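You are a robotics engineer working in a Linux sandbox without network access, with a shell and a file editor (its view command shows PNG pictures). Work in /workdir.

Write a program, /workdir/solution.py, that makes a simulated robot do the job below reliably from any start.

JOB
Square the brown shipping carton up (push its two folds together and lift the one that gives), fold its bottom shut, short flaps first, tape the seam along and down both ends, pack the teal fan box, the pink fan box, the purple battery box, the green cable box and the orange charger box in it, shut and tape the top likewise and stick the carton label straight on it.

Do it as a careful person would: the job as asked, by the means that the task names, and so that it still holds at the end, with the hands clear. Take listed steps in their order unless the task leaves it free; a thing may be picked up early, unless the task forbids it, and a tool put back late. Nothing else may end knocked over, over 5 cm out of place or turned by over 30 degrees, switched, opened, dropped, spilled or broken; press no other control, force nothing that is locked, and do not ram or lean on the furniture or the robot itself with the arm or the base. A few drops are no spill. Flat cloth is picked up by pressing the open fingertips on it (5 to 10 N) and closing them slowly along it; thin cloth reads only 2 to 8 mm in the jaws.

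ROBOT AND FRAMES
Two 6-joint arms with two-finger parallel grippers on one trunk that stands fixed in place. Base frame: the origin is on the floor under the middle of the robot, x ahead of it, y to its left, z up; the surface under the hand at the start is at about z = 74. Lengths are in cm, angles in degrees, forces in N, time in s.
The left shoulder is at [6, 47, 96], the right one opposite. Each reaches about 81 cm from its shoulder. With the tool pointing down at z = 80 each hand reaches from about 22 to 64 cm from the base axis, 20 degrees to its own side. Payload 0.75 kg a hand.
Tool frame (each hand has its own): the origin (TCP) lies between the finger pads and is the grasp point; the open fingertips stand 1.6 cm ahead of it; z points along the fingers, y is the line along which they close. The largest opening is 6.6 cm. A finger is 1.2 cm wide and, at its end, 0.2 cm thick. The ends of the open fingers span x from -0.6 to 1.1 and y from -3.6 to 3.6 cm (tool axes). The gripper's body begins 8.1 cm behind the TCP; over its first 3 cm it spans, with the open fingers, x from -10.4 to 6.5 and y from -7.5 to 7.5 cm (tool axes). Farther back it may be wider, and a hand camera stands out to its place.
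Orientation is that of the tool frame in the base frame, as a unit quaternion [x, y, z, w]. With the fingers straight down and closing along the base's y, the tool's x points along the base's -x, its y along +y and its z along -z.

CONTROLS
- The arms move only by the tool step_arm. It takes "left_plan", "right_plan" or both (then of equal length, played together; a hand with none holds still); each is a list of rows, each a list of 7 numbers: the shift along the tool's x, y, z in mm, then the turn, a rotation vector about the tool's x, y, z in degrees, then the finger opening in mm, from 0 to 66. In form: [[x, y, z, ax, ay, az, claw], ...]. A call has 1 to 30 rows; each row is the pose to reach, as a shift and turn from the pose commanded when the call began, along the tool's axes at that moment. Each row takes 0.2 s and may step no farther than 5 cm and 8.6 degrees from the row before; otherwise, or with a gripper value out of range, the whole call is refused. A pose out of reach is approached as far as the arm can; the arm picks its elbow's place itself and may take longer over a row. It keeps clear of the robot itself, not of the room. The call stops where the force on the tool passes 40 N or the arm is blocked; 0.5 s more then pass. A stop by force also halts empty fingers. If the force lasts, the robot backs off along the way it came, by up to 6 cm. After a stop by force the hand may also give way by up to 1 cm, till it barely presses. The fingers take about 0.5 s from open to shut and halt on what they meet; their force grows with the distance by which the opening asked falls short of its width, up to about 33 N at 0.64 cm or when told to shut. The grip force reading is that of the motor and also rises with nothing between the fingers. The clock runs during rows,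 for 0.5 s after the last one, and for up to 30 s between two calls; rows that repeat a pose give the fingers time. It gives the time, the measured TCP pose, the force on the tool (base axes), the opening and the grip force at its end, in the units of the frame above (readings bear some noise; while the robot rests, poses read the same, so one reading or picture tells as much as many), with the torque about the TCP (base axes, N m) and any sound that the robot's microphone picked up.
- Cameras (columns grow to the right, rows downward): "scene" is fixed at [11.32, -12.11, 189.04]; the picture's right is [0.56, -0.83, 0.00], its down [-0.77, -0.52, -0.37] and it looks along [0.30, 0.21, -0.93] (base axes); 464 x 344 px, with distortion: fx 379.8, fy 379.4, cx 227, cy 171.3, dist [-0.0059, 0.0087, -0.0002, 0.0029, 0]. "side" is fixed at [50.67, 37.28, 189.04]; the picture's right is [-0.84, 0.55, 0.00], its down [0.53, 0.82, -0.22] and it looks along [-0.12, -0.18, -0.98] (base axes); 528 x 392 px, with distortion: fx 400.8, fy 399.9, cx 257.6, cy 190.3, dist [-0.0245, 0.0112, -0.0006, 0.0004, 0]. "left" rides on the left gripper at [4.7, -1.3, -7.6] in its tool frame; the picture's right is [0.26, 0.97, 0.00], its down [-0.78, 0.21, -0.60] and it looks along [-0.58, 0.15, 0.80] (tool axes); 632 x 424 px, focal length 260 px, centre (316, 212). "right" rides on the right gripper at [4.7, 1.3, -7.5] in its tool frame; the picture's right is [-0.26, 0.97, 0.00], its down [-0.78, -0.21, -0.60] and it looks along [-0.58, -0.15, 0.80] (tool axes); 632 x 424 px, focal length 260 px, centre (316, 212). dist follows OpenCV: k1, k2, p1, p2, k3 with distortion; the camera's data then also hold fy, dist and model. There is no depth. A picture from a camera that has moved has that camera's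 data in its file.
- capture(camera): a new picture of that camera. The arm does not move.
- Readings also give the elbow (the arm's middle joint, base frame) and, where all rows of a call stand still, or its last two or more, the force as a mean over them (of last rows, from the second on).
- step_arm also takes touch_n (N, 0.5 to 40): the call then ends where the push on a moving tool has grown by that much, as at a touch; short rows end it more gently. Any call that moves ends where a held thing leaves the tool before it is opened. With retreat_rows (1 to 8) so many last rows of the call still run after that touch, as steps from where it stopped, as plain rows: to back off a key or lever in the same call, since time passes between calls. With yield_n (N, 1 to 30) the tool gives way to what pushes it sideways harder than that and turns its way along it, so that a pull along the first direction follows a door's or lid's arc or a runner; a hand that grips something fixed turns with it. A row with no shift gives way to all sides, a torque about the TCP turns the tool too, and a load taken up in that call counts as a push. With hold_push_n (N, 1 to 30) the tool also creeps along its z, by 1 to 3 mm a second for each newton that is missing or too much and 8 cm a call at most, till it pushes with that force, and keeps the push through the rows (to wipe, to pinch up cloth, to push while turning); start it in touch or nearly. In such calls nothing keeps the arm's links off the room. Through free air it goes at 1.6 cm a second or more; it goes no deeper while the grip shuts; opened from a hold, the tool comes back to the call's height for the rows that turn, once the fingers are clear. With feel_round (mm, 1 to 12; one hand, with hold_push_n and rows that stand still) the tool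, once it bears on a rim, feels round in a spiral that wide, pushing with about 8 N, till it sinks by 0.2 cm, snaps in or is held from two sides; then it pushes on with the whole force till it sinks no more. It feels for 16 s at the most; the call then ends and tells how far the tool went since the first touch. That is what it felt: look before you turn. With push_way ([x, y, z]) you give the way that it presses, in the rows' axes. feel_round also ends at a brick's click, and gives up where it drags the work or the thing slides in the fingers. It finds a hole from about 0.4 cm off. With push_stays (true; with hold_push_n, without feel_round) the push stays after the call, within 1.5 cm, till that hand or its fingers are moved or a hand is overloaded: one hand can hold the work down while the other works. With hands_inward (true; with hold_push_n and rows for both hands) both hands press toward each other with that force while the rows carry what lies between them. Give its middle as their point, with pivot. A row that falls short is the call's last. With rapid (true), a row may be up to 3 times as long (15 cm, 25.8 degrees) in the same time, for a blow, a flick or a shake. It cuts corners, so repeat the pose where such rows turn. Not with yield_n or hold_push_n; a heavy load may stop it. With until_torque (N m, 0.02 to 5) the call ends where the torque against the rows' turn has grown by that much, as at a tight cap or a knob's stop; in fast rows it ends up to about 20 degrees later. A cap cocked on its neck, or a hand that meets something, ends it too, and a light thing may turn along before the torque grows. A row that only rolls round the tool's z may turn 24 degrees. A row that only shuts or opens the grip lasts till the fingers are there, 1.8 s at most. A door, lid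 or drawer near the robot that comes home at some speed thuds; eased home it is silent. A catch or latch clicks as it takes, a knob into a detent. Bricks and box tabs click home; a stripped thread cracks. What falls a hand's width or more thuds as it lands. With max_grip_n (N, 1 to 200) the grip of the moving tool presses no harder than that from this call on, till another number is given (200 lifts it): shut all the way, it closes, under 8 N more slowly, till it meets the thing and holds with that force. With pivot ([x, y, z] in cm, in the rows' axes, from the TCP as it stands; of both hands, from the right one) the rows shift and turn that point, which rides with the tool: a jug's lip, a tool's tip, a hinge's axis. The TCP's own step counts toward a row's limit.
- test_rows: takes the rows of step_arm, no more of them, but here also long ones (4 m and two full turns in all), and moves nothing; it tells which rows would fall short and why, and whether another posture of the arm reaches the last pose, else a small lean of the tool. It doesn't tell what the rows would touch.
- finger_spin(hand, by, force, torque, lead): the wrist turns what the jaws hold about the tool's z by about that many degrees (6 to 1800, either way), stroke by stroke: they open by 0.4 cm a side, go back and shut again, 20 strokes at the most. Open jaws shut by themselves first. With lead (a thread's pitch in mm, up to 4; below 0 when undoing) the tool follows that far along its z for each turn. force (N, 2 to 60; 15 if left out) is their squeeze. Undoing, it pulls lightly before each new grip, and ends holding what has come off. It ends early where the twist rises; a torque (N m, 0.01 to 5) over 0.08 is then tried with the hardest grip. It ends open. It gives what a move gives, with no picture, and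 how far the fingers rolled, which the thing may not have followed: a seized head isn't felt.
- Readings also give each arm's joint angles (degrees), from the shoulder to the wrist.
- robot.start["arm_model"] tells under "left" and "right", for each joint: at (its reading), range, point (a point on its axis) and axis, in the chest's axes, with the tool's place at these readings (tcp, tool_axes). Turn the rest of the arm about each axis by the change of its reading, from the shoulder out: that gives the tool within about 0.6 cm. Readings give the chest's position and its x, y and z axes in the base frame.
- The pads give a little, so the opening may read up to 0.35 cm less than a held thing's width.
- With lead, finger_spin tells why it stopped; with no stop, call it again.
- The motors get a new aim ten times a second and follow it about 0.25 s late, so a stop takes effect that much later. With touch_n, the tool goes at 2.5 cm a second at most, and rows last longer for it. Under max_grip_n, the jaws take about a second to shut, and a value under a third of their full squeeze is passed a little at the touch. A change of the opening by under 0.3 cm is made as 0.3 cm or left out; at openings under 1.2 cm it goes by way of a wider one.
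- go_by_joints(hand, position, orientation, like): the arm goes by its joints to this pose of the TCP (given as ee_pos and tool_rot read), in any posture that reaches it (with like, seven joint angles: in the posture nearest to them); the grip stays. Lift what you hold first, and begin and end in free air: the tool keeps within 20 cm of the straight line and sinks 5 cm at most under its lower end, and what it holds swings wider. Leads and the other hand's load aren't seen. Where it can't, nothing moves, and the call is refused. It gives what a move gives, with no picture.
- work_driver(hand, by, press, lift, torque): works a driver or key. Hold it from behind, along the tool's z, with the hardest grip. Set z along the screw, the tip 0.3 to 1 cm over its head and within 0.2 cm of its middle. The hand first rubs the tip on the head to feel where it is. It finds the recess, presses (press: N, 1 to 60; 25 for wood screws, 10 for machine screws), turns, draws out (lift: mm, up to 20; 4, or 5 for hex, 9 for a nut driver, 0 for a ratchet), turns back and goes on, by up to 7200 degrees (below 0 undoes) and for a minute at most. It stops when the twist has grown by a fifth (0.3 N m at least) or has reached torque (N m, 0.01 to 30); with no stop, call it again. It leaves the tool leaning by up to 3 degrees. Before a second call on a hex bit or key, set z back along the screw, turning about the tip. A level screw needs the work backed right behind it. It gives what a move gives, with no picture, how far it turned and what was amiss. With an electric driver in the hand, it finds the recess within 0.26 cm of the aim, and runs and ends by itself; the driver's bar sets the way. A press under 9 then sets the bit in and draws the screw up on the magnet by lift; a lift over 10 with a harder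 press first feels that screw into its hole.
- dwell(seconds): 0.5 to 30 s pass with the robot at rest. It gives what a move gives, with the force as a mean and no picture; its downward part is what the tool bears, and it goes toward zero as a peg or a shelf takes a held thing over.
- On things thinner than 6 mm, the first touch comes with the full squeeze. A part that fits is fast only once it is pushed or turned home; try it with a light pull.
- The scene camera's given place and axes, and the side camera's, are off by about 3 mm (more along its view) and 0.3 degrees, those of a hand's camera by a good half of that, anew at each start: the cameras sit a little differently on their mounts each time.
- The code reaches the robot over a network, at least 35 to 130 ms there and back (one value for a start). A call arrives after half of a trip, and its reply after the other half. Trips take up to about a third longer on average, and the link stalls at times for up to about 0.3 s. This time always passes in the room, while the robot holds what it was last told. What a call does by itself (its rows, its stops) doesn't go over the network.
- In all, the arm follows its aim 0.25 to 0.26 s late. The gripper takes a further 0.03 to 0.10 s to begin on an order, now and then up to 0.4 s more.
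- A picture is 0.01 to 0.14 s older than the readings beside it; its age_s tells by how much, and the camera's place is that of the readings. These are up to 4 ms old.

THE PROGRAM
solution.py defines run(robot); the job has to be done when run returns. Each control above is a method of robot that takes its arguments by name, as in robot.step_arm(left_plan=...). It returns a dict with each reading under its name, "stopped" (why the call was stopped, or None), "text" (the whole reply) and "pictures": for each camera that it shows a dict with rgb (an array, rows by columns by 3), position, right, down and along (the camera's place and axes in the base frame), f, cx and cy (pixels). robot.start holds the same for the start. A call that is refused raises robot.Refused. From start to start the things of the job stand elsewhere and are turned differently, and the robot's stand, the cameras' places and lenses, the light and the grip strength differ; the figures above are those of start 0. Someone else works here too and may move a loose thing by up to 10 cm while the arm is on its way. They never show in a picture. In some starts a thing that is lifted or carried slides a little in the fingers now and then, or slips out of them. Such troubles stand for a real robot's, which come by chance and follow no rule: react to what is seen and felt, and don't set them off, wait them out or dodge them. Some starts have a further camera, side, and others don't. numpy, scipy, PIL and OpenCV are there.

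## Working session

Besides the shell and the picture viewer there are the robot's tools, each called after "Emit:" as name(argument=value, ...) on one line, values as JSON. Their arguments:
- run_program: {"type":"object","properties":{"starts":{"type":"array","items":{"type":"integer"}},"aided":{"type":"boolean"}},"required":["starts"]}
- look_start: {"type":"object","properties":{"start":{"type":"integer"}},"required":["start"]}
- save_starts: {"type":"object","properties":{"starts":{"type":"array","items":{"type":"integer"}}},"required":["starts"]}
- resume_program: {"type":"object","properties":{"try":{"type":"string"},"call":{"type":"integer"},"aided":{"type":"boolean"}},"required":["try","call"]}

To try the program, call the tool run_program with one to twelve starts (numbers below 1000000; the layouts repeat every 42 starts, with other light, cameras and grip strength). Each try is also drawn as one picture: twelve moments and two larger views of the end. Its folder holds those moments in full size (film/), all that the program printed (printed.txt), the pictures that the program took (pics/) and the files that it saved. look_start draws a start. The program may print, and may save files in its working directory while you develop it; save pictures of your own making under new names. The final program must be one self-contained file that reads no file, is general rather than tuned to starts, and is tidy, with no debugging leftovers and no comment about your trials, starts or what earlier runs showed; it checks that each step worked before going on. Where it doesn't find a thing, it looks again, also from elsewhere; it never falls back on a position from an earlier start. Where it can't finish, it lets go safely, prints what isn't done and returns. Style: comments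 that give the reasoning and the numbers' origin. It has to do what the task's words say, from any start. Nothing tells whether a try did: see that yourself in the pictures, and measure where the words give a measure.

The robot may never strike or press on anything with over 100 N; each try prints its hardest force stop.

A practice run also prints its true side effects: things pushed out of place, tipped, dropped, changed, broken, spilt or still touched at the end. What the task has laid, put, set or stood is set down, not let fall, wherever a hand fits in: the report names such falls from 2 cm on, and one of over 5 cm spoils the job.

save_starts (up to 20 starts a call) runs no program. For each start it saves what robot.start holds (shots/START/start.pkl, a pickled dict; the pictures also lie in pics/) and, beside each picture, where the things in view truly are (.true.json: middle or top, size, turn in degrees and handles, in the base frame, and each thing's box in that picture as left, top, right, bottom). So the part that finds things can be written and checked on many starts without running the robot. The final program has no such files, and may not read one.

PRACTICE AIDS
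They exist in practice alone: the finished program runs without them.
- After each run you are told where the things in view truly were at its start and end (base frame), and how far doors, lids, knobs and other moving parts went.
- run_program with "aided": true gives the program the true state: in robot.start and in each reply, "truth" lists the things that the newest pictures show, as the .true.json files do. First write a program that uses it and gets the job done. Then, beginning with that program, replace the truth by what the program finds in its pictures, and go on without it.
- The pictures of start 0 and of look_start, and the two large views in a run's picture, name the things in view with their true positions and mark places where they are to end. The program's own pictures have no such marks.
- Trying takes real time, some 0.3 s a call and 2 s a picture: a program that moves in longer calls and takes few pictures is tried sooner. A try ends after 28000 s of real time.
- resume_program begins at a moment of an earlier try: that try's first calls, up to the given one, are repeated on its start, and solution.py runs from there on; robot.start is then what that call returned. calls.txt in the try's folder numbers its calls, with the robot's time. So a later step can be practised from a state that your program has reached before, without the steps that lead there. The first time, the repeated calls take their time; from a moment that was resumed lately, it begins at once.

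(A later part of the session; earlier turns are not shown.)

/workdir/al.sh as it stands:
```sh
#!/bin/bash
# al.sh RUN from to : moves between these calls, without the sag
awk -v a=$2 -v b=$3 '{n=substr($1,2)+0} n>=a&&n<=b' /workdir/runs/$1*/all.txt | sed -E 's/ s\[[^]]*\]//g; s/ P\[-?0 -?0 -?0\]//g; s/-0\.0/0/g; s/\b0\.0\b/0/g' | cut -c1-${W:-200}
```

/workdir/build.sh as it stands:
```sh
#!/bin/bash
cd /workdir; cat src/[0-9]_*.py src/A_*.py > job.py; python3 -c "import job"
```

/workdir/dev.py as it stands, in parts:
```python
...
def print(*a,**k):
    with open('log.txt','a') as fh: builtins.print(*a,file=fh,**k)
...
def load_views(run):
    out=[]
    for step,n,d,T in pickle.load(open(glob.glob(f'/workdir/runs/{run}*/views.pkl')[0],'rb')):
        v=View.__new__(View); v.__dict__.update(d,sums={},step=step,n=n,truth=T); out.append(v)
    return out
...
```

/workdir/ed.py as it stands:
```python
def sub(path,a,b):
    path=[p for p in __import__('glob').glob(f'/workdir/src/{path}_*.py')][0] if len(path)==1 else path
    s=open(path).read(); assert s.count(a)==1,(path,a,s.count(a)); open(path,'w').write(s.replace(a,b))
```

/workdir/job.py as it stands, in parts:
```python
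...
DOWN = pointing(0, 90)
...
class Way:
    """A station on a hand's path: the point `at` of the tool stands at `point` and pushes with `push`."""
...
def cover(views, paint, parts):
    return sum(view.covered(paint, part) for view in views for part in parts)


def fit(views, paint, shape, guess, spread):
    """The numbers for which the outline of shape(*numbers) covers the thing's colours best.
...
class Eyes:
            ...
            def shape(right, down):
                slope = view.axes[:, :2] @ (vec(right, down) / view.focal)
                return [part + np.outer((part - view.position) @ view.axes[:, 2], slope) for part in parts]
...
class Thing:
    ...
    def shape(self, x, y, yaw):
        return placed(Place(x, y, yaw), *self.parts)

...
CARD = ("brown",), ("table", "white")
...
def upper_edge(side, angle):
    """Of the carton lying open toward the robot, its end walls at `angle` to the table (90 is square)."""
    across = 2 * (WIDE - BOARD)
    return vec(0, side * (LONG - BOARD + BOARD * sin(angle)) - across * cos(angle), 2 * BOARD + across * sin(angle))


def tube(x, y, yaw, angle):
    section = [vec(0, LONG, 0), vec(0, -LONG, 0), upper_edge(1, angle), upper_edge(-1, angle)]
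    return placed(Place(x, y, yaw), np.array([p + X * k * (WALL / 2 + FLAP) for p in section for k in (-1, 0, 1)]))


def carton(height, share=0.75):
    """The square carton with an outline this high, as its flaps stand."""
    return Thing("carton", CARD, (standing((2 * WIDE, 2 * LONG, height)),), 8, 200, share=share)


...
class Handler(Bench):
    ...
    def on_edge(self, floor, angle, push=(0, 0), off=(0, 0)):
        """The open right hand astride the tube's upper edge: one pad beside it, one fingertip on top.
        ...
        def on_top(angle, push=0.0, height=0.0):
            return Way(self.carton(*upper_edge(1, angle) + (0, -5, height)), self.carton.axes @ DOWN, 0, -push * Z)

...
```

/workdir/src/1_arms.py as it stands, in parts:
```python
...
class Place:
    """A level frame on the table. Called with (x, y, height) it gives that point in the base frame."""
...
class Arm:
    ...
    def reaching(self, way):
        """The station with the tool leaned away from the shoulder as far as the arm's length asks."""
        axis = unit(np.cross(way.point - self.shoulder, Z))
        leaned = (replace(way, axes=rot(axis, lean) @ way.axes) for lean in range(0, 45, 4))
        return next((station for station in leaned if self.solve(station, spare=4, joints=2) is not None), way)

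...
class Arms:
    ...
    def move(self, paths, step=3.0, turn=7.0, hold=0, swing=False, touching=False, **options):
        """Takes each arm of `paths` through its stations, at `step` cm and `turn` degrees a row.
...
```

```bash
cd /workdir; ./al.sh 156_start1/ 40 92 2>/dev/null || true; W=190 awk '{n=substr($1,2)+0} n>=66&&n<=92' runs/156_start1/all.txt | sed -E 's/ s\[[^]]*\]//g; s/ P\[-?0 -?0 -?0\]//g; s/-0\.0/0/g' | cut -c1-170; grep -h "^level\|^apart\|^tube" runs/156_start1/log.txt | head -8 | cut -c1-150
```

```text
#66 open_up:1132 L p[47.1 22.5 76.3] e[0.1 -0.1 0] F[1 -0 3] o0.00 R p[43.7 -20.4 80.8] e[0.0 0.1 0.2] F[1 0 2] o6.58
#67 open_up:1132 L p[47.2 22.8 74.5] e[0.1 0.1 0.1] F[1 -0 2] o0.00 R p[43.8 -20.6 78.7] e[0.1 -0.1 0] F[2 -0 2] o6.58
#68 open_up:1137 L p[46.8 16.4 74.3] e[0.3 0.7 -0.4] P[-0 -5 -1] F[2 6 0] o0.00 R p[44.6 -12.0 90.2] e[0.3 -0.1 0.2] P[0 5 0] F[-5 -10 2] o6.61
#69 open_up:1141 R p[44.7 -11.9 89.8] e[0.4 -0.1 0.1] P[0 3 -8] F[-2 -6 14] o6.61
#70 open_up:1143 L p[46.9 19.0 96.0] e[0.1 0.3 -0.6] F[0 0 -2] o0.00
#71 overbend:1153 L p[45.7 7.4 96.6] e[-0.2 -0.3 0.1] F[-7 6 -3] o0.00
#72 overbend:1154 L p[46.0 8.0 92.2] e[0.1 0.3 -0.2] P[0 0 -7] F[4 -4 7] o0.00
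#73 overbend:1156 R p[44.1 -16.9 96.2] e[0.1 -0.1 -0.5] F[2 2 -2] o6.58
#74 overbend:1157 L p[47.1 24.0 86.6] e[0 0.1 -0.4] P[0 0 -2] F[7 -3 -1] o0.00
#76 overbend:1159 L p[46.2 12.0 98.8] e[0 0.1 0.1] F[-6 5 -3] o0.00
#82 open_up:1132 L p[47.4 22.7 82.8] e[-0.1 0.2 -0.5] F[-3 2 1] o0.00 R p[44.0 -20.8 87.7] e[-0.3 -0.2 -0.2] F[-4 -3 0] o6.58
#83 open_up:1132 L p[47.6 22.4 76.4] e[0.2 -0.1 0.1] F[1 -1 2] o0.00 R p[44.2 -20.3 81.0] e[-0.1 0.2 0.1] F[1 0 3] o6.58
#84 open_up:1132 L p[47.6 22.4 74.6] e[0.1 -0.1 0.2] F[2 -1 2] o0.00 R p[44.3 -20.6 79.0] e[0.1 0 0] F[1 -0 2] o6.58
#85 open_up:1137 L p[47.2 16.3 74.5] e[0.3 0.6 -0.1] P[-0 -5 -1] F[1 7 1] o0.00 R p[45.3 -12.0 90.1] e[0.4 -0.1 0.1] P[0 5 0] F[-5 -10 2] o6.61
#86 open_up:1141 R p[45.4 -12.0 89.9] e[0.5 -0.1 0.2] P[0 3 -8] F[2 -4 17] o6.61
#87 open_up:1143 L p[47.0 19.0 96.1] e[-0.1 0.3 -0.5] F[1 -0 -2] o0.00
#87 overbend:1153 L p[47.0 19.0 96.1] e[-0.1 0.3 -0.5] F[1 -0 -2] o0.00
#92 back_off:2066 L p[47.0 19.0 96.3] e[-0.1 0.3 -0.3] F[3 -2 -2] o0.60
level [0.1 0. ]
apart 43.697187130400785
apart 43.42260622563038
apart 40.201050883867715
tube [46.   9.1 -4.5 20.4]
tube [46.4  8.9 -4.3 21.6]
tube [46.9  8.8 -4.1 21.8]
tube [47.2  8.5 -3.7 21.4]
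```

```bash
cd /workdir; sed -n 175,200p src/5_carton.py; awk '{n=substr($1,2)+0} n>=52&&n<=81' runs/156_start10/all.txt | sed -E 's/ s\[[^]]*\]//g; s/ P\[-?0 -?0 -?0\]//g; s/-0\.0/0/g' | cut -c1-170 | grep -v prise;  for s in 2 5 6 7 8 9 11 12 14 15; do echo $s $(grep -h "open_up:1141\|overbend:1154\|overbend:1157" runs/156_start$s/all.txt | sed -E 's/ s\[[^]]*\]//g; s/ P\[[^]]*\]//g; s/-0\.0/0/g; s/#[0-9]* [a-z_:0-9]*//; s/ o[0-9.]*$//'); done
```

```text
            if self.prise(force, ledge):
                self.angle = 11
                return
        raise Trouble("the flat carton does not open")

    def square(self):
        for _ in range(5):
            if self.angle is not None:
                self.find_tube()
            if self.angle is None:
                self.open_flat()
            if abs(self.angle - 90) < 9:
                return
            if self.angle < 65:
                self.open_up(self.angle)
            self.overbend(80 if self.angle < 65 else self.angle)
        raise Trouble("the carton does not stay square")

    def on_flap_edge(self, arm, place, foot, pitch, height, claw, back=0.0, angle=90):
        """A hand at the short flap that faces the robot while the carton lies; at a pitch of 90 it stands.

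        `foot` is how far the carton reaches from its walls' middle to the end that it will stand on.
        The hands are nearly level and high on the flaps: so they pass over the robot's base plate
        at first, and are still within reach at the end.
        """
        frame, skew = place.axes @ rot(Y, pitch), rot(X, angle - 90)
#52 go:1091 L p[40.8 28.9 74.5] e[-0.2 -0.1 0] P[-1 -6 -1] F[5 2 -5] o0.00 R p[36.6 -8.5 86.5] e[0.1 0.2 0.5] P[1 6 0] F[0 -3 -2] o0.00
#53 go:1091 L p[40.9 28.7 74.7] e[-0.1 -0.4 0.1] P[-1 -5 -1] F[2 3 -1] o0.00 R p[36.6 -7.0 87.9] e[-0.1 0.1 0.4] P[1 5 0] F[0 -4 -1] o0.00
#54 go:1091 L p[41.3 30.2 74.4] e[0.2 -0.2 0.2] F[2 -1 1] o0.00 R p[36.0 -14.3 78.4] e[0.2 0.2 0.5] F[1 0 1] o0.00
#56 open_up:1132 L p[41.2 29.8 83.2] e[0.1 0 0.1] F[0 0 -2] o0.00 R p[35.9 -14.1 85.0] e[0 0 0] F[-3 -2 1] o6.60
#57 open_up:1132 L p[41.2 29.7 76.3] e[0.1 -0.2 0.3] F[1 0 2] o0.00 R p[36.0 -13.7 78.5] e[0.1 0.3 0.4] F[0 1 2] o6.60
#58 open_up:1132 L p[41.1 30.0 74.2] e[0.0 0.2 0.1] F[-2 1 2] o0.00 R p[35.9 -14.1 76.1] e[0.0 -0.1 -0.1] F[1 1 2] o6.60
#59 open_up:1137 L p[39.3 16.9 74.1] e[-0.1 0.9 -0.5] P[-1 -5 -1] F[-4 8 0] o0.00 R p[36.3 -11.8 89.9] e[0.1 -0.2 -0.1] P[1 5 0] F[-4 -10 2] o6.60
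#60 open_up:1141 R p[36.5 -11.8 89.7] e[0.3 -0.2 0] P[0 3 -8] F[-3 -8 15] o6.60
#61 open_up:1143 L p[39.6 19.2 96.0] e[-0.2 0.2 -0.6] F[0 -1 -3] o0.00
#62 overbend:1153 L p[39.4 7.7 96.6] e[-0.6 -0.1 0.2] F[-6 6 -2] o0.00
#63 overbend:1154 L p[40.3 8.1 92.2] e[0.3 0.3 -0.2] P[0 0 -7] F[2 -3 13] o0.00
#64 overbend:1156 R p[35.9 -16.6 96.3] e[0.3 -0.1 -0.5] F[-0 0 -3] o6.60
#65 overbend:1157 L p[42.4 24.2 86.9] e[0.5 0.3 -0.1] P[0 0 -2] F[5 -2 -1] o0.00
#67 overbend:1159 L p[40.7 11.9 98.2] e[0.3 0.0 -0.5] F[1 0 -4] o0.00
#73 overbend:1153 L p[40.5 17.0 81.1] e[0.2 0.3 -0.4] F[-3 4 0] o0.00
#74 overbend:1154 L p[40.1 17.1 76.7] e[-0.2 0.4 -0.8] P[0 0 -7] F[1 0 2] o0.00
#75 overbend:1157 L p[40.4 12.5 86.5] e[-0.1 0.3 -0.5] P[0 0 -2] F[-5 4 -0] o0.00
#76 overbend:1159 L p[40.5 12.5 86.5] e[-0.1 0.2 -0.5] P[0 0 -2] F[-2 4 0] o0.00
#81 back_off:2066 L p[40.5 12.5 86.4] e[-0.1 0.2 -0.5] P[0 0 -2] F[1 -0 0] o0.60
2 R p[36.0 -12.2 89.6] e[0.4 -0.3 -0.1] F[-2 -7 11] L p[38.6 7.9 92.1] e[0.2 0.2 -0.3] F[0 -2 14] L p[38.2 24.1 87.0] e[-0.1 0.1 0] F[4 -2 2]
5 R p[37.2 -12.0 89.5] e[0.2 -0.1 -0.2] F[-3 -5 10] L p[38.6 8.0 92.2] e[0.3 0.3 -0.2] F[0 -0 13] L p[38.5 24.1 87.1] e[0.4 0.2 0.2] F[3 -2 3]
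6 R p[34.9 -12.1 89.6] e[0.1 -0.2 -0.1] F[-0 -6 10] L p[33.8 7.9 92.2] e[0.2 0.1 -0.2] F[0 -2 15] L p[33.0 23.9 87.2] e[0.3 -0.1 0.2] F[3 -2 2]
7 R p[41.2 -12.3 89.3] e[0.1 -0.3 -0.4] F[2 -4 11] L p[41.7 8.0 92.0] e[0.3 0.2 -0.4] F[2 -3 11] L p[40.6 24.0 87.1] e[0.2 0.1 0.1] F[4 -3 2]
8 R p[37.8 -12.4 89.8] e[0.4 -0.4 0.1] F[-2 -7 15] L p[39.1 8.0 92.4] e[0.3 0.2 0] F[-0 0 13] L p[39.0 24.2 87.1] e[0.3 0.3 0.2] F[4 -0 3]
9 R p[36.2 -12.0 89.7] e[0.1 -0.1 0] F[-1 -6 16] L p[38.3 8.1 92.3] e[0.2 0.4 -0.2] F[1 -1 14] L p[38.6 24.3 87.1] e[0.1 0.3 0.1] F[3 -3 1]
11 R p[42.7 -12.4 89.8] e[0.1 -0.4 0.0] F[2 -3 13] L p[42.6 7.9 92.3] e[0.5 0.1 -0.1] F[1 -2 16] L p[44.0 24.3 87.1] e[0.7 0.4 0.2] F[5 -2 4]
12 R p[37.8 -12.1 89.7] e[0.3 -0.2 -0.1] F[-2 -6 12] L p[39.1 7.9 92.2] e[0.2 0.1 -0.2] F[-2 3 12] L p[39.2 23.9 87.2] e[0.4 -0.1 0.2] F[3 -2 2]
14 R p[38.2 -11.8 89.7] e[0.1 0 -0.1] F[-1 -6 11] L p[36.3 8.0 92.3] e[0.4 0.2 -0.1] F[2 -2 16] L p[34.5 24.0 87.1] e[0.3 0.1 0.2] F[3 -1 3]
15 R p[34.8 -12.1 89.6] e[0.2 -0.2 -0.1] F[-3 -8 14] L p[37.5 7.8 92.2] e[0.2 0.0 -0.2] F[2 -2 13] L p[37.5 23.9 87.1] e[0.2 0 0.2] F[3 -4 0]
```

```bash
cd /workdir; python3 - <<'E'
from ed import sub
sub('5','''            return Way(self.carton(*upper_edge(1, angle) + (0, -5, height)), self.carton.axes @ DOWN, 0, -push * Z)

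        self.move({self.left: on_top(start, 0, 4)}, swing=True)
        self.move({self.left: on_top(start, 7)}, step=1)
        if self.right.way.push.any():
            self.move({self.right: [self.on_edge(self.carton, start, off=off) for off in ((-1, 1), (-5, 7))]})
''','''            point = self.carton(*upper_edge(1, angle) + (0, -5, height))
            return self.left.reaching(Way(point, self.carton.axes @ DOWN, 0, -push * Z))

        self.move({self.left: on_top(start, 0, 4)}, swing=True)
        self.move({self.left: on_top(start, 7)}, step=1)
        if self.right.way.push.any():  # short of upright, the fingertips' own push would fold it flat again
            self.move({self.left: [on_top(a, 7) for a in (90, 100)],
                       self.right: [self.on_edge(self.carton, a, (2, -6)) for a in (90, 100)]}, step=1)
            start = 100
            self.move({self.right: [self.on_edge(self.carton, start, off=off) for off in ((-1, 1), (-5, 7))]})
''')
sub('5','''        numbers = self.carton.x, self.carton.y, self.carton.yaw, 80
        for spread in ((8, 8, 15, 70), (2, 2, 5, 10)):
            numbers = fit(views, CARD, tube, numbers, spread)
        self.carton, self.angle = Place(*numbers[:3]), numbers[3]
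        print('tube', np.round(numbers, 1))
        if abs(self.angle - 90) > 84:  # flat, whose place is its middle
''','''        fits = [fit(views, CARD, tube, (*vars(self.carton).values(), angle), (8, 10, 15, 30)) for angle in (20, 55, 90)]
        best = max(fits, key=lambda numbers: cover(views, CARD, tube(*numbers)) * (numbers[3] < 140))
        numbers = fit(views, CARD, tube, best, (2, 2, 5, 10))
        self.carton, self.angle = Place(*numbers[:3]), numbers[3]
        print('tube', np.round(numbers, 1))
        if self.angle < 6:  # flat, whose place is its middle
''')
E
./build.sh; W=200 ./al.sh 156_start8 408 450 | grep -v "sweep"; for r in 156_start2 156_start6; do grep -h "roll:" runs/$r/all.txt | awk '{print $NF=="" ? "" : $0}' | grep -o " o[0-9.]*" | tr -d '\n'; echo; done; grep -h "roll:" runs/156_start8/all.txt | grep -o " o[0-9.]*" | tr -d '\n'
```

```text
#410 aim_gun:1702 R p[38.4 6.3 88.5] e[0.1 -0.1 0] F[-5 -2 -6] o2.16
#412 roll:1726 R p[38.3 7.5 87.6] e[0 0.1 0.1] F[-4 -3 -3] o2.16
#413 roll:1726 R p[37.9 3.2 85.2] e[0.3 -0.2 0.5] P[0 -2 -8] F[3 3 7] o2.28
#414 roll:1726 R p[37.9 -10.2 84.6] e[0.1 -0.1 -0.1] P[0 -1 -8] F[0 2 6] o2.28
#415 roll:1726 R p[38.7 -12.9 85.3] e[0.1 -0.7 -0.6] P[0 -2 -1] F[-5 1 -4] o2.21
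#416 roll:1726 R p[38.4 -11.8 83.5] e[-0.1 -0.1 -0.2] P[0 0 -1] F[0 -1 -3] o2.21
#417 roll:1726 R p[38.6 -9.5 82.9] e[0.3 -0.3 -0.2] P[-0 6 -3] F[-0 -6 -1] o2.30
#418 roll:1726 R p[38.5 -9.5 80.9] e[0.2 -0.3 -0.1] P[-0 6 -3] F[1 -9 1] o2.30
#419 roll:1726 R p[37.6 -10.6 80.7] e[-0.9 1.1 0.2] P[-0 3 -2] F[-4 -3 -6] o2.28
#420 roll:1726 R p[38.7 -18.6 80.4] e[-0.1 0 -0.1] F[6 3 -4] o2.28
#421 return_gun:1670 R p[38.8 -17.9 86.5] e[0 0.7 0.5] F[-4 -2 -2] o2.39
#422 put_gun:1576 R p[38.7 -22.8 106.9] e[0 0 0] F[-1 -1 -2] o0.00
#423 push_again:357 L p[41.7 11.3 85.2] e[0.5 -0.2 0.8] P[-0 -0 -12] F[4 -2 20] o6.60
#424 return_gun:1673 R p[38.7 -22.7 106.9] e[0 0.1 0] F[0 0 0] o5.61
#425 lift:893 R p[38.9 -23.0 106.7] e[0.1 -0.2 -0.2] F[5 3 3] o5.61
#426 gun_is_back:1656 R p[37.7 -26.3 77.2] e[0.4 0.4 0.2] F[4 3 1] o6.60
#438 fetch_gun:1634 R p[53.4 -8.9 106.8] e[0.1 -0.4 -0.7] F[-7 -6 -3] o5.59
#439 fetch_gun:1635 R p[53.9 -7.6 83.3] e[0.4 0 0.4] F[1 1 2] o5.59
#440 touch:346 R p[53.9 -5.4 78.1] e[0 0 0] F[5 4 2] o5.59
#441 touch:346 R p[54.1 -5.4 78.2] e[0 0 0] F[8 6 2] o5.59
#442 push_again:357 L p[41.6 11.4 85.2] e[0.4 -0.1 0.7] P[-0 -0 -12] F[0 0 20] o6.60
#443 fetch_gun:1637 R p[53.8 -5.6 77.8] e[-0.3 -0.2 -0.4] F[7 4 1] o2.16
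#444 fetch_gun:1646 R p[53.8 -5.8 87.0] e[0 0 0] F[4 4 2] o0.00
#445 push_again:357 L p[41.5 11.3 85.2] e[0.3 -0.2 0.7] P[-0 -0 -12] F[-2 1 23] o6.60
#446 return_gun:1673 R p[53.7 -5.9 86.9] e[0 -0.1 -0.1] F[4 3 1] o5.63
#447 lift:893 R p[53.9 -6.0 99.2] e[0.1 -0.2 0.1] F[-7 -7 -4] o5.63
#448 gun_is_back:1656 R p[37.2 -26.0 77.3] e[-0.1 0.7 0.3] F[3 2 1] o6.60
 o2.18 o2.26 o2.26 o2.18 o2.18 o2.30 o2.30 o2.26 o2.26 o2.18 o2.26 o2.26 o2.18 o2.18 o2.30 o2.30 o2.26 o2.26 o2.18 o2.26 o2.26 o2.22 o2.22 o2.26 o2.26 o2.26 o2.26 o2.18 o2.26 o2.26 o2.26 o2.26 o2.26 o2.26 o2.26 o2.26
 o2.16 o2.29 o2.29 o2.23 o2.23 o2.29 o2.29 o2.29 o2.27 o2.16 o2.29 o2.29 o2.18 o2.18 o2.29 o2.29 o2.29 o2.27 o2.16 o2.29 o2.29 o2.23 o2.23 o2.29 o2.29 o2.27 o2.27 o2.16 o2.29 o2.29 o2.25 o2.25 o2.29 o2.29 o2.27 o2.27
 o2.16 o2.28 o2.28 o2.21 o2.21 o2.30 o2.30 o2.25 o2.25 o2.16 o2.28 o2.28 o2.21 o2.21 o2.30 o2.30 o2.28 o2.28 o2.16 o2.28 o2.28 o2.21 o2.21 o2.30 o2.30 o2.28 o2.28
```

```bash
cd /workdir; ./al.sh 156_start15 515 540; grep -h "^approach label\|^stuck\|^label" runs/156_start15/log.txt | cut -c1-100; grep -h "take_label" runs/156_start6/all.txt | sed -E 's/ s\[[^]]*\]//g; s/ P\[-?0 -?0 -?0\]//g'; python3 -c "
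from PIL import Image
import sys; sys.path.insert(0,'/workdir')
from dev import *
V=[v for v in load_views('156_start15') if 518<=v.n<=556 and v.rgb.shape[0]==424]
import builtins; builtins.print([v.n for v in V])
W=Image.new('RGB',(1264,848))
for j,v in enumerate([V[2],V[-2],V[-1]]): W.paste(Image.fromarray(v.rgb),(j%2*632,j//2*424))
W.paste(Image.open('runs/156_start15/fail536.png').resize((632,424)),(632,424))
W.save('tmp/v.png')"
```

```text
#515 release:1768 L p[46.9 19.5 91.1] e[0.3 0.1 0] F[4 -2 -1] o6.61
#521 approach:991 R p[38.7 -41.0 81.5] e[0.1 0.3 0] F[0 -0 1] o6.57
#525 take_label:1977 R p[32.2 -38.0 89.4] e[-0.3 -0.5 -0.1] F[2 2 -1] o2.96
#526 take_label:1978 R p[32.4 -37.8 81.4] e[-0.2 -0.3 -0.1] F[-1 1 3] o2.96
#529 take_label:1981 R p[35.7 -39.2 83.1] e[0.6 -0.2 0.7] F[-1 -2 5] o0.00
#530 take_label:1982 R p[32.6 -37.4 87.4] e[0 0.1 -0.1] F[-0 -1 -4] o0.00
#531 take_label:1983 R p[30.7 -36.3 95.3] e[-0.2 0.1 -0.2] F[-0 -3 -0] o0.00
#532 aim_label:1998 R p[43.6 1.4 97.7] e[0 0 0] F[1 -0 -0] o0.00 L p[45.5 10.8 101.1] e[0 0 0] F[1 0 0] o6.61
#537 back_off:2066 L p[45.5 10.8 101.1] e[0 0 0] F[0 -1 0] o6.61
#538 back_off:2068 L p[45.4 13.5 108.9] e[0 0.1 -0.4] F[-7 4 -4] o6.61
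#539 lift:893 L p[45.4 13.5 109.0] e[0 0.1 -0.4] F[-6 4 -4] o6.61
#540 back_off:2066 R p[43.6 1.4 97.7] e[0 0 0] F[1 -0 1] o0.61
stuck (array([24.5, -8.2,  0. ]), np.float64(16.216271349207943))
approach label [ 38.6 -41.2 -31.6] [ 38.6 -41.1 -31.3]
stuck (array([8.4, 0.5, 0. ]), np.float64(62.61069796637278))
stuck (array([8.4, 0.5, 0. ]), np.float64(62.61069796637278))
stuck (array([8.4, 0.5, 0. ]), np.float64(62.445956800622696))
stuck (array([8.4, 0.5, 0. ]), np.float64(62.43457623184764))
#532 take_label:1977 R p[33.3 -40.1 89.4] e[-0.6 -0.0 -0.1] F[2 2 -3] o2.96
#533 take_label:1978 R p[34.0 -40.1 81.4] e[0.1 -0.0 -0.1] F[-2 0 3] o2.96
#537 take_label:1981 R p[36.9 -39.5 82.9] e[0.0 -0.0 0.5] F[-6 -0 6] o0.00
#538 take_label:1982 R p[33.9 -40.0 87.5] e[-0.0 0.1 0.0] F[2 1 -3] o0.00
#539 take_label:1983 R p[31.9 -40.4 95.3] e[-0.1 -0.0 -0.2] F[-1 0 -1] o0.00
[519, 520, 523, 547, 548]
```

View /workdir/tmp/v.png

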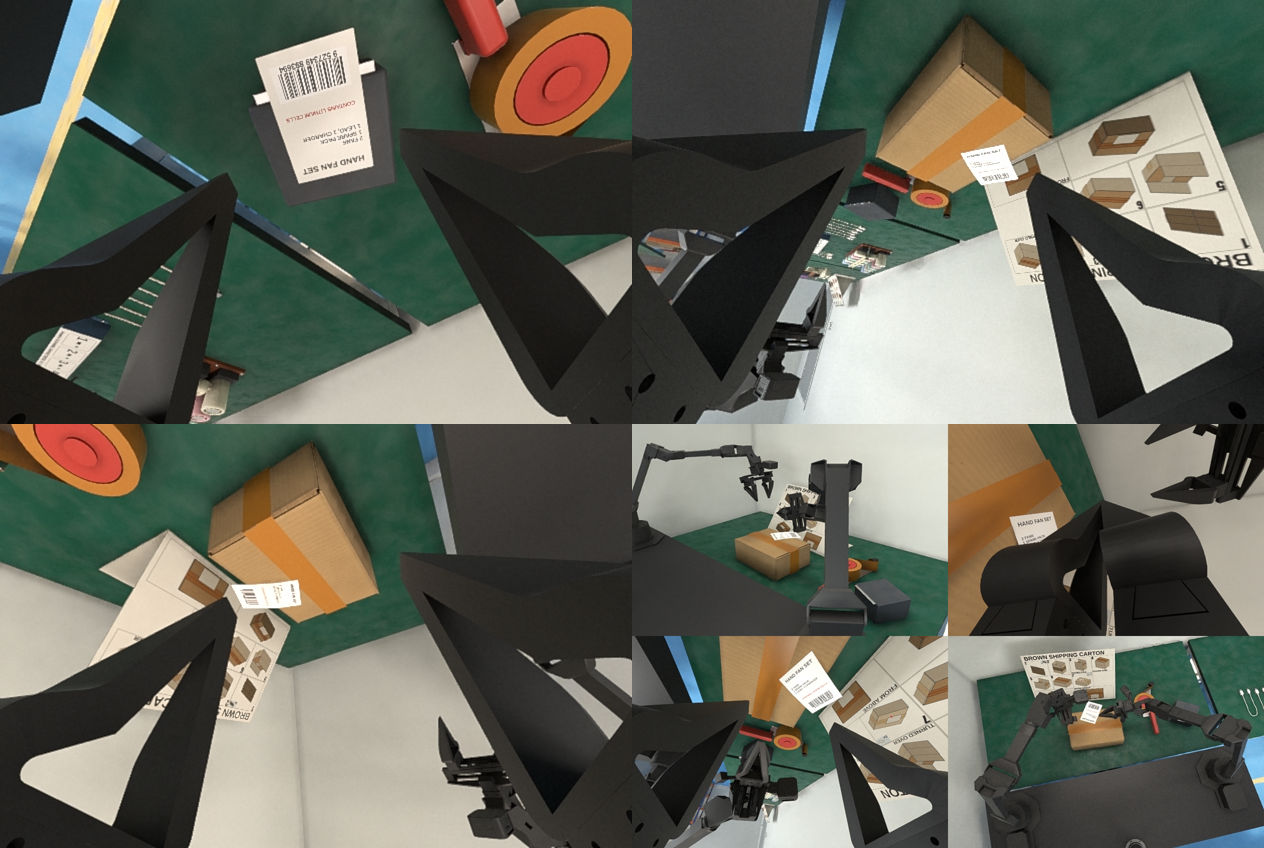

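```bash
cd /workdir; for d in runs/156_start{2,5,6,7,8,9,11,12,14,15}; do grep -h "^inside" $d/log.txt | sed 's/inside [a-z]* //; s/, / /g' | tr '\n' ' '; echo; done; python3 -c "
from PIL import Image
import sys; sys.path.insert(0,'/workdir')
from dev import *
W=Image.new('RGB',(1264,566))
for j,s in enumerate((2,5,6,7,9,11)):
  V=[v for v in load_views('156_start%d/'%s if 0 else '156_start%d'%s) if v.step==12 and v.rgb.shape[0]==424]
  W.paste(Image.fromarray(V[-1].rgb).resize((421,283)),(j%3*421,j//3*283))
W.save('tmp/v.png')"
```

```text
[60 0 0 0 0] [60 71 0 0 2] [44 70 17 0 2] [45 52 17 19 2] [44 53 17 18 4] 
[56 0 0 0 6] [57 73 0 0 13] [42 74 19 0 16] [43 55 19 18 14] [44 56 19 19 17] 
[61 0 0 0 0] [63 82 0 0 6] [47 81 19 0 5] [46 61 19 20 3] [47 62 19 20 4] 
[55 0 0 0 2] [56 64 0 0 6] [42 66 15 0 8] [41 46 15 21 6] [42 48 16 22 10] 
[63 0 0 0 0] [64 71 0 0 7] [46 70 20 0 7] [47 53 20 16 5] [48 54 20 17 8] 
[53 0 0 0 1] [53 72 0 0 4] [40 72 15 0 5] [41 52 15 18 4] [40 52 15 18 8] 
[61 0 0 0 1] [61 71 0 0 4] [47 73 18 0 4] [46 53 18 22 3] [46 54 17 21 7] 
[55 0 0 0 1] [55 77 0 0 6] [42 80 17 0 8] [42 59 17 19 6] [42 56 17 19 11] 
[55 0 0 0 6] [57 69 0 0 11] [42 70 19 0 12] [42 50 19 17 10] [43 53 20 18 13] 
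[51 0 0 0 4] [53 76 0 0 12] [40 76 16 0 13] [40 55 15 20 12] [38 55 16 20 19] 
```

View /workdir/tmp/v.png

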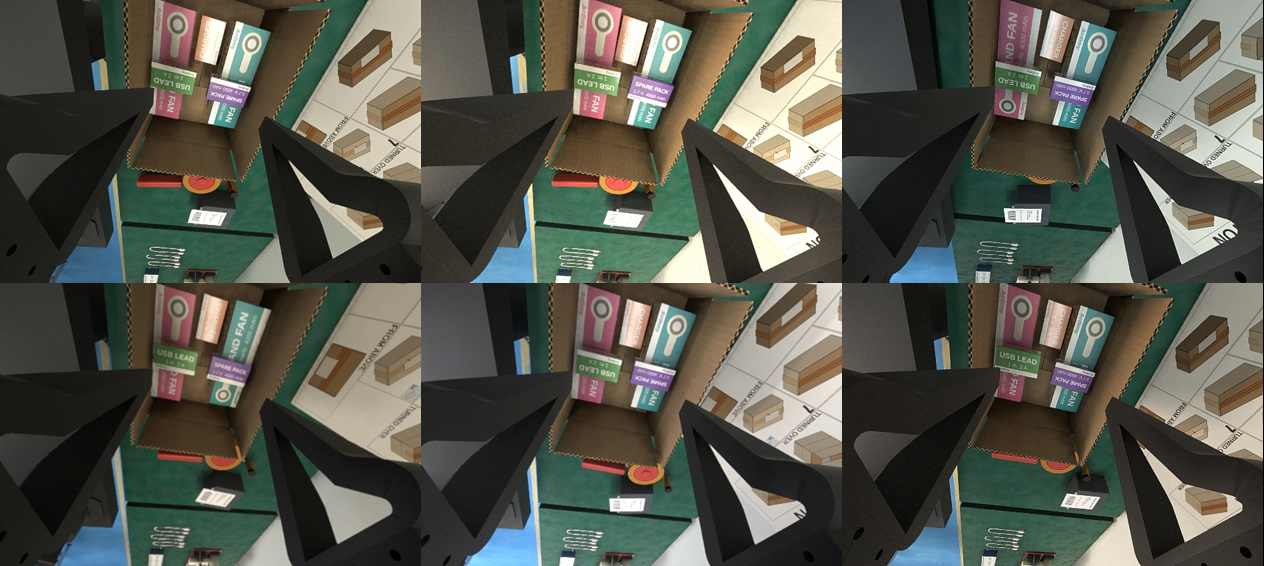

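```bash
cd /workdir; wc -l src/*; cat src/8_pack.py
```

```text
   404 src/1_arms.py
   298 src/2_eyes.py
   148 src/3_things.py
   151 src/4_bench.py
   368 src/5_carton.py
   127 src/6_flaps.py
   301 src/7_tape.py
   150 src/8_pack.py
   110 src/9_label.py
    58 src/A_run.py
  2115 total


# ---------------------------------------------------------------------------------------------
# Packing
# ---------------------------------------------------------------------------------------------

FLOOR = 0.75  # the folded bottom flaps
SHELF = FLOOR + FAN[2]


@dataclass(frozen=True)
class Berth:
    """How a box is gripped, and where the middle of its bottom goes in the carton."""
    size: tuple
    point: np.ndarray
    axes: np.ndarray
    depth: float      # of the fingertips under the box's top
    dip: float = 90   # of the hand, along the box
    along: float = 0  # of the fingers from the box's middle

    @property
    def tips(self):
        return vec(self.along, 0, self.size[2] - self.depth)

    def holding(self, point, axes, claw=0.0):
        """The hand with the box's bottom at this point."""
        grip = pointing(0, self.dip)
        return Way(point, axes @ grip, claw, at=TIP - self.tips @ grip)

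    def taking(self, box, lean, claw):
        """The hand at the standing box. If it leans sideways, the box tips square to the jaws as they shut."""
        return Way(box(*self.tips + Z * claw / 4 * abs(sin(lean))), box.axes @ rot(X, lean) @ pointing(0, self.dip), claw)

    def eyeing(self, box):
        """Turned as for the grip, so that the arm's errors are the same in the look and in the grip."""
        return looking(box(0, 0, self.size[2]), box.axes @ pointing(0, self.dip), 31 - self.size[2])

    def tilted(self, by):
        """Gripped at another dip. In the carton the hand stands as before, so the box lands on one end."""
        axes = self.axes @ rot(Y, -by)
        rise = self.size[0] / 2 * (abs(axes[2, 0]) - abs(self.axes[2, 0]))
        return replace(self, dip=self.dip + by, axes=axes, point=self.point + rise * Z)


# The hand is nearly as wide as the carton, so the fans go in leaning and rock back against the long
# walls. The flat boxes lie on them, between the short flaps' ends. The charger box is too high for
# that; the fingers only just enter the gap between the fans, so it hangs from one end to reach down.
BERTHS = dict(teal=Berth(FAN, vec(5.7, 0, FLOOR + 1.0), rot(Y, -20) @ rot(Z, -90), 3.3),
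              pink=Berth(FAN, vec(-5.7, 0, FLOOR + 1.0), rot(Y, 20) @ rot(Z, -90), 3.3),
              purple=Berth(SMALL, vec(4.6, -0.7, SHELF), rot(Z, 0), 1.7, 75),
              green=Berth(SMALL, vec(-4.6, -0.7, SHELF), rot(Z, 180), 1.7, 75),
              orange=Berth(CHARGER, vec(0, 5.8, 2.5), rot(X, -30) @ rot(Z, -90), 1.1, 120, 2.5))


class Packer(Taper):

    def choose_grip(self, colour, box):
        """Either end ahead, and leaning no more than keeps the hand off the robot, the carton and the wall."""
        blocks = *BASE, Block(self.carton, (2 * WIDE + 1, 2 * LONG + 1, OVER_FLAPS))
        leans = (0,) if SIZES[colour] == FAN else (0, -7, 7, -14, 14)

        def cost(grip):
            place, berth, lean = grip
            way = berth.taking(place, lean, OPEN)
            ways = way, *map(self.left.reaching, (way.backed(5), way.shifted(10 * Z), berth.eyeing(place)))
            angles = [self.left.solve(way, spare=2) for way in ways]
            if any(q is None for q in angles) or np.ptp(angles, axis=0).max() > 120:
                return np.inf
            body = np.vstack([way.tcp + HAND_BODY @ way.axes.T for way in ways])
            lack = max(1 - min(self.wall - 1 - body[:, 1].max(), *(b.gap(body).min() for b in blocks)), 0)
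            straight = 3 * max(16 - min(q[4] for q in angles), 0)  # a straight wrist spins at the least move
            return 30 * lack + straight + abs(berth.dip - BERTHS[colour].dip) + 1.5 * abs(lean) + abs(angles[0][5]) / 30

        return min(itertools.product((box, box.moved(yaw=180)), (BERTHS[colour].tilted(by) for by in (0, -7, 7, -14, 14)),
                                     leans), key=cost)

    def holds(self, colour):
        """The pads give by up to 0.35 cm."""
        return self.left.way.claw == 0 and -0.55 < self.left.opening - SIZES[colour][1] < 0.25

    def pick(self, colour):
        """Grips the box and tells its berth."""
        left, size = self.left, SIZES[colour]

        def hover(box):
            self.boxes[colour] = box
            place, berth, _ = self.choose_grip(colour, box)
            return left.reaching(berth.eyeing(place))

        self.approach(left, PALE_BOXES[colour], self.boxes[colour], hover, lambda views: self.seek_box(colour, views))
        place, berth, lean = self.choose_grip(colour, self.boxes[colour])
        grip = berth.taking(place, lean, min(size[1] + 1.5 + abs(lean) / 20, OPEN))
        print('grip', colour, place, berth.dip, lean)
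        self.move({left: left.reaching(grip.backed(berth.depth + 1.5))})
        self.arms.settle(left, within=0.12)
        if self.arms.touch(left, grip, 8, step=1) < 0.6:
            self.arms.grip(0, left)
        if not self.holds(colour):
            self.arms.grip(grip.claw, left)
            raise Trouble(f"the fingers missed the {colour} box")
        return berth

    def stow(self, berth):
        left = self.left

        def station(height, aside=0.0):
            point = berth.point + vec(aside, 0, height)
            return berth.holding(self.carton(*point), self.carton.axes @ berth.axes)

        self.find_carton(OPEN_CARTON, self.right)
        upright = pointing(self.carton.yaw + heading(berth.axes @ X), 90) @ pointing(0, berth.dip).T
        above = left.reaching(berth.holding(self.carton(0, berth.point[1] / 2 + 1, OVER_FLAPS), upright))
        self.move({left: above}, swing=True)
        self.move({left: station(8, -0.8 * np.sign(berth.point[0]))}, step=2)
        for aside in (0, -0.6, 0.6, 0):  # until it does not land on a fan's edge
            self.move({left: [station(6.5, aside), station(1.5, aside)]}, step=1, touching=True)
            if (left.here(left.way.at).point - left.way.point)[2] < 1.2:
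                break
            self.move({left: station(6.5, aside)}, step=1.5, touching=True)
        else:
            raise Trouble("the box does not go into its place")
        self.move({left: station(-0.3, aside)}, step=0.6, touching=True)
        self.arms.grip(min(berth.size[1] + 0.7, OPEN), left)
        self.move({left: left.way.backed(berth.depth + 1)}, step=1, touching=True)
        self.move({left: left.reaching(replace(above, claw=None, at=TIP))})

    def is_packed(self, colour):
        """Looks into the carton from above, for a quarter of the box's top at least."""
        down = looking(self.carton(0, 0, SHELF), self.carton.axes @ pointing(-90, 95), 33)
        self.move({self.left: self.left.reaching(down)}, step=4, swing=True)
        view = self.eyes.hand(self.left)
        opening = placed(self.carton, block(vec(2 * WIDE - 2, 2 * LONG - 2, 0), (0, 0, TOP)))
        print('inside', colour, [round(evidence([view], ((c,), ("none",)), opening)[1]) for c in BOXES])
        return evidence([view], ((colour,), ("none",)), opening)[1] > BOXES[colour].area

    def pack(self, colour):
        for attempt in range(6):
            try:
                if not self.holds(colour):
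                    berth = self.pick(colour)
                self.lift(self.left)
                self.stow(berth)
                self.is_packed(colour)
                del self.boxes[colour]
                return
            except Trouble as trouble:
                print('retry', trouble)
                if attempt == 5:
                    raise
                self.lift(self.left)
```

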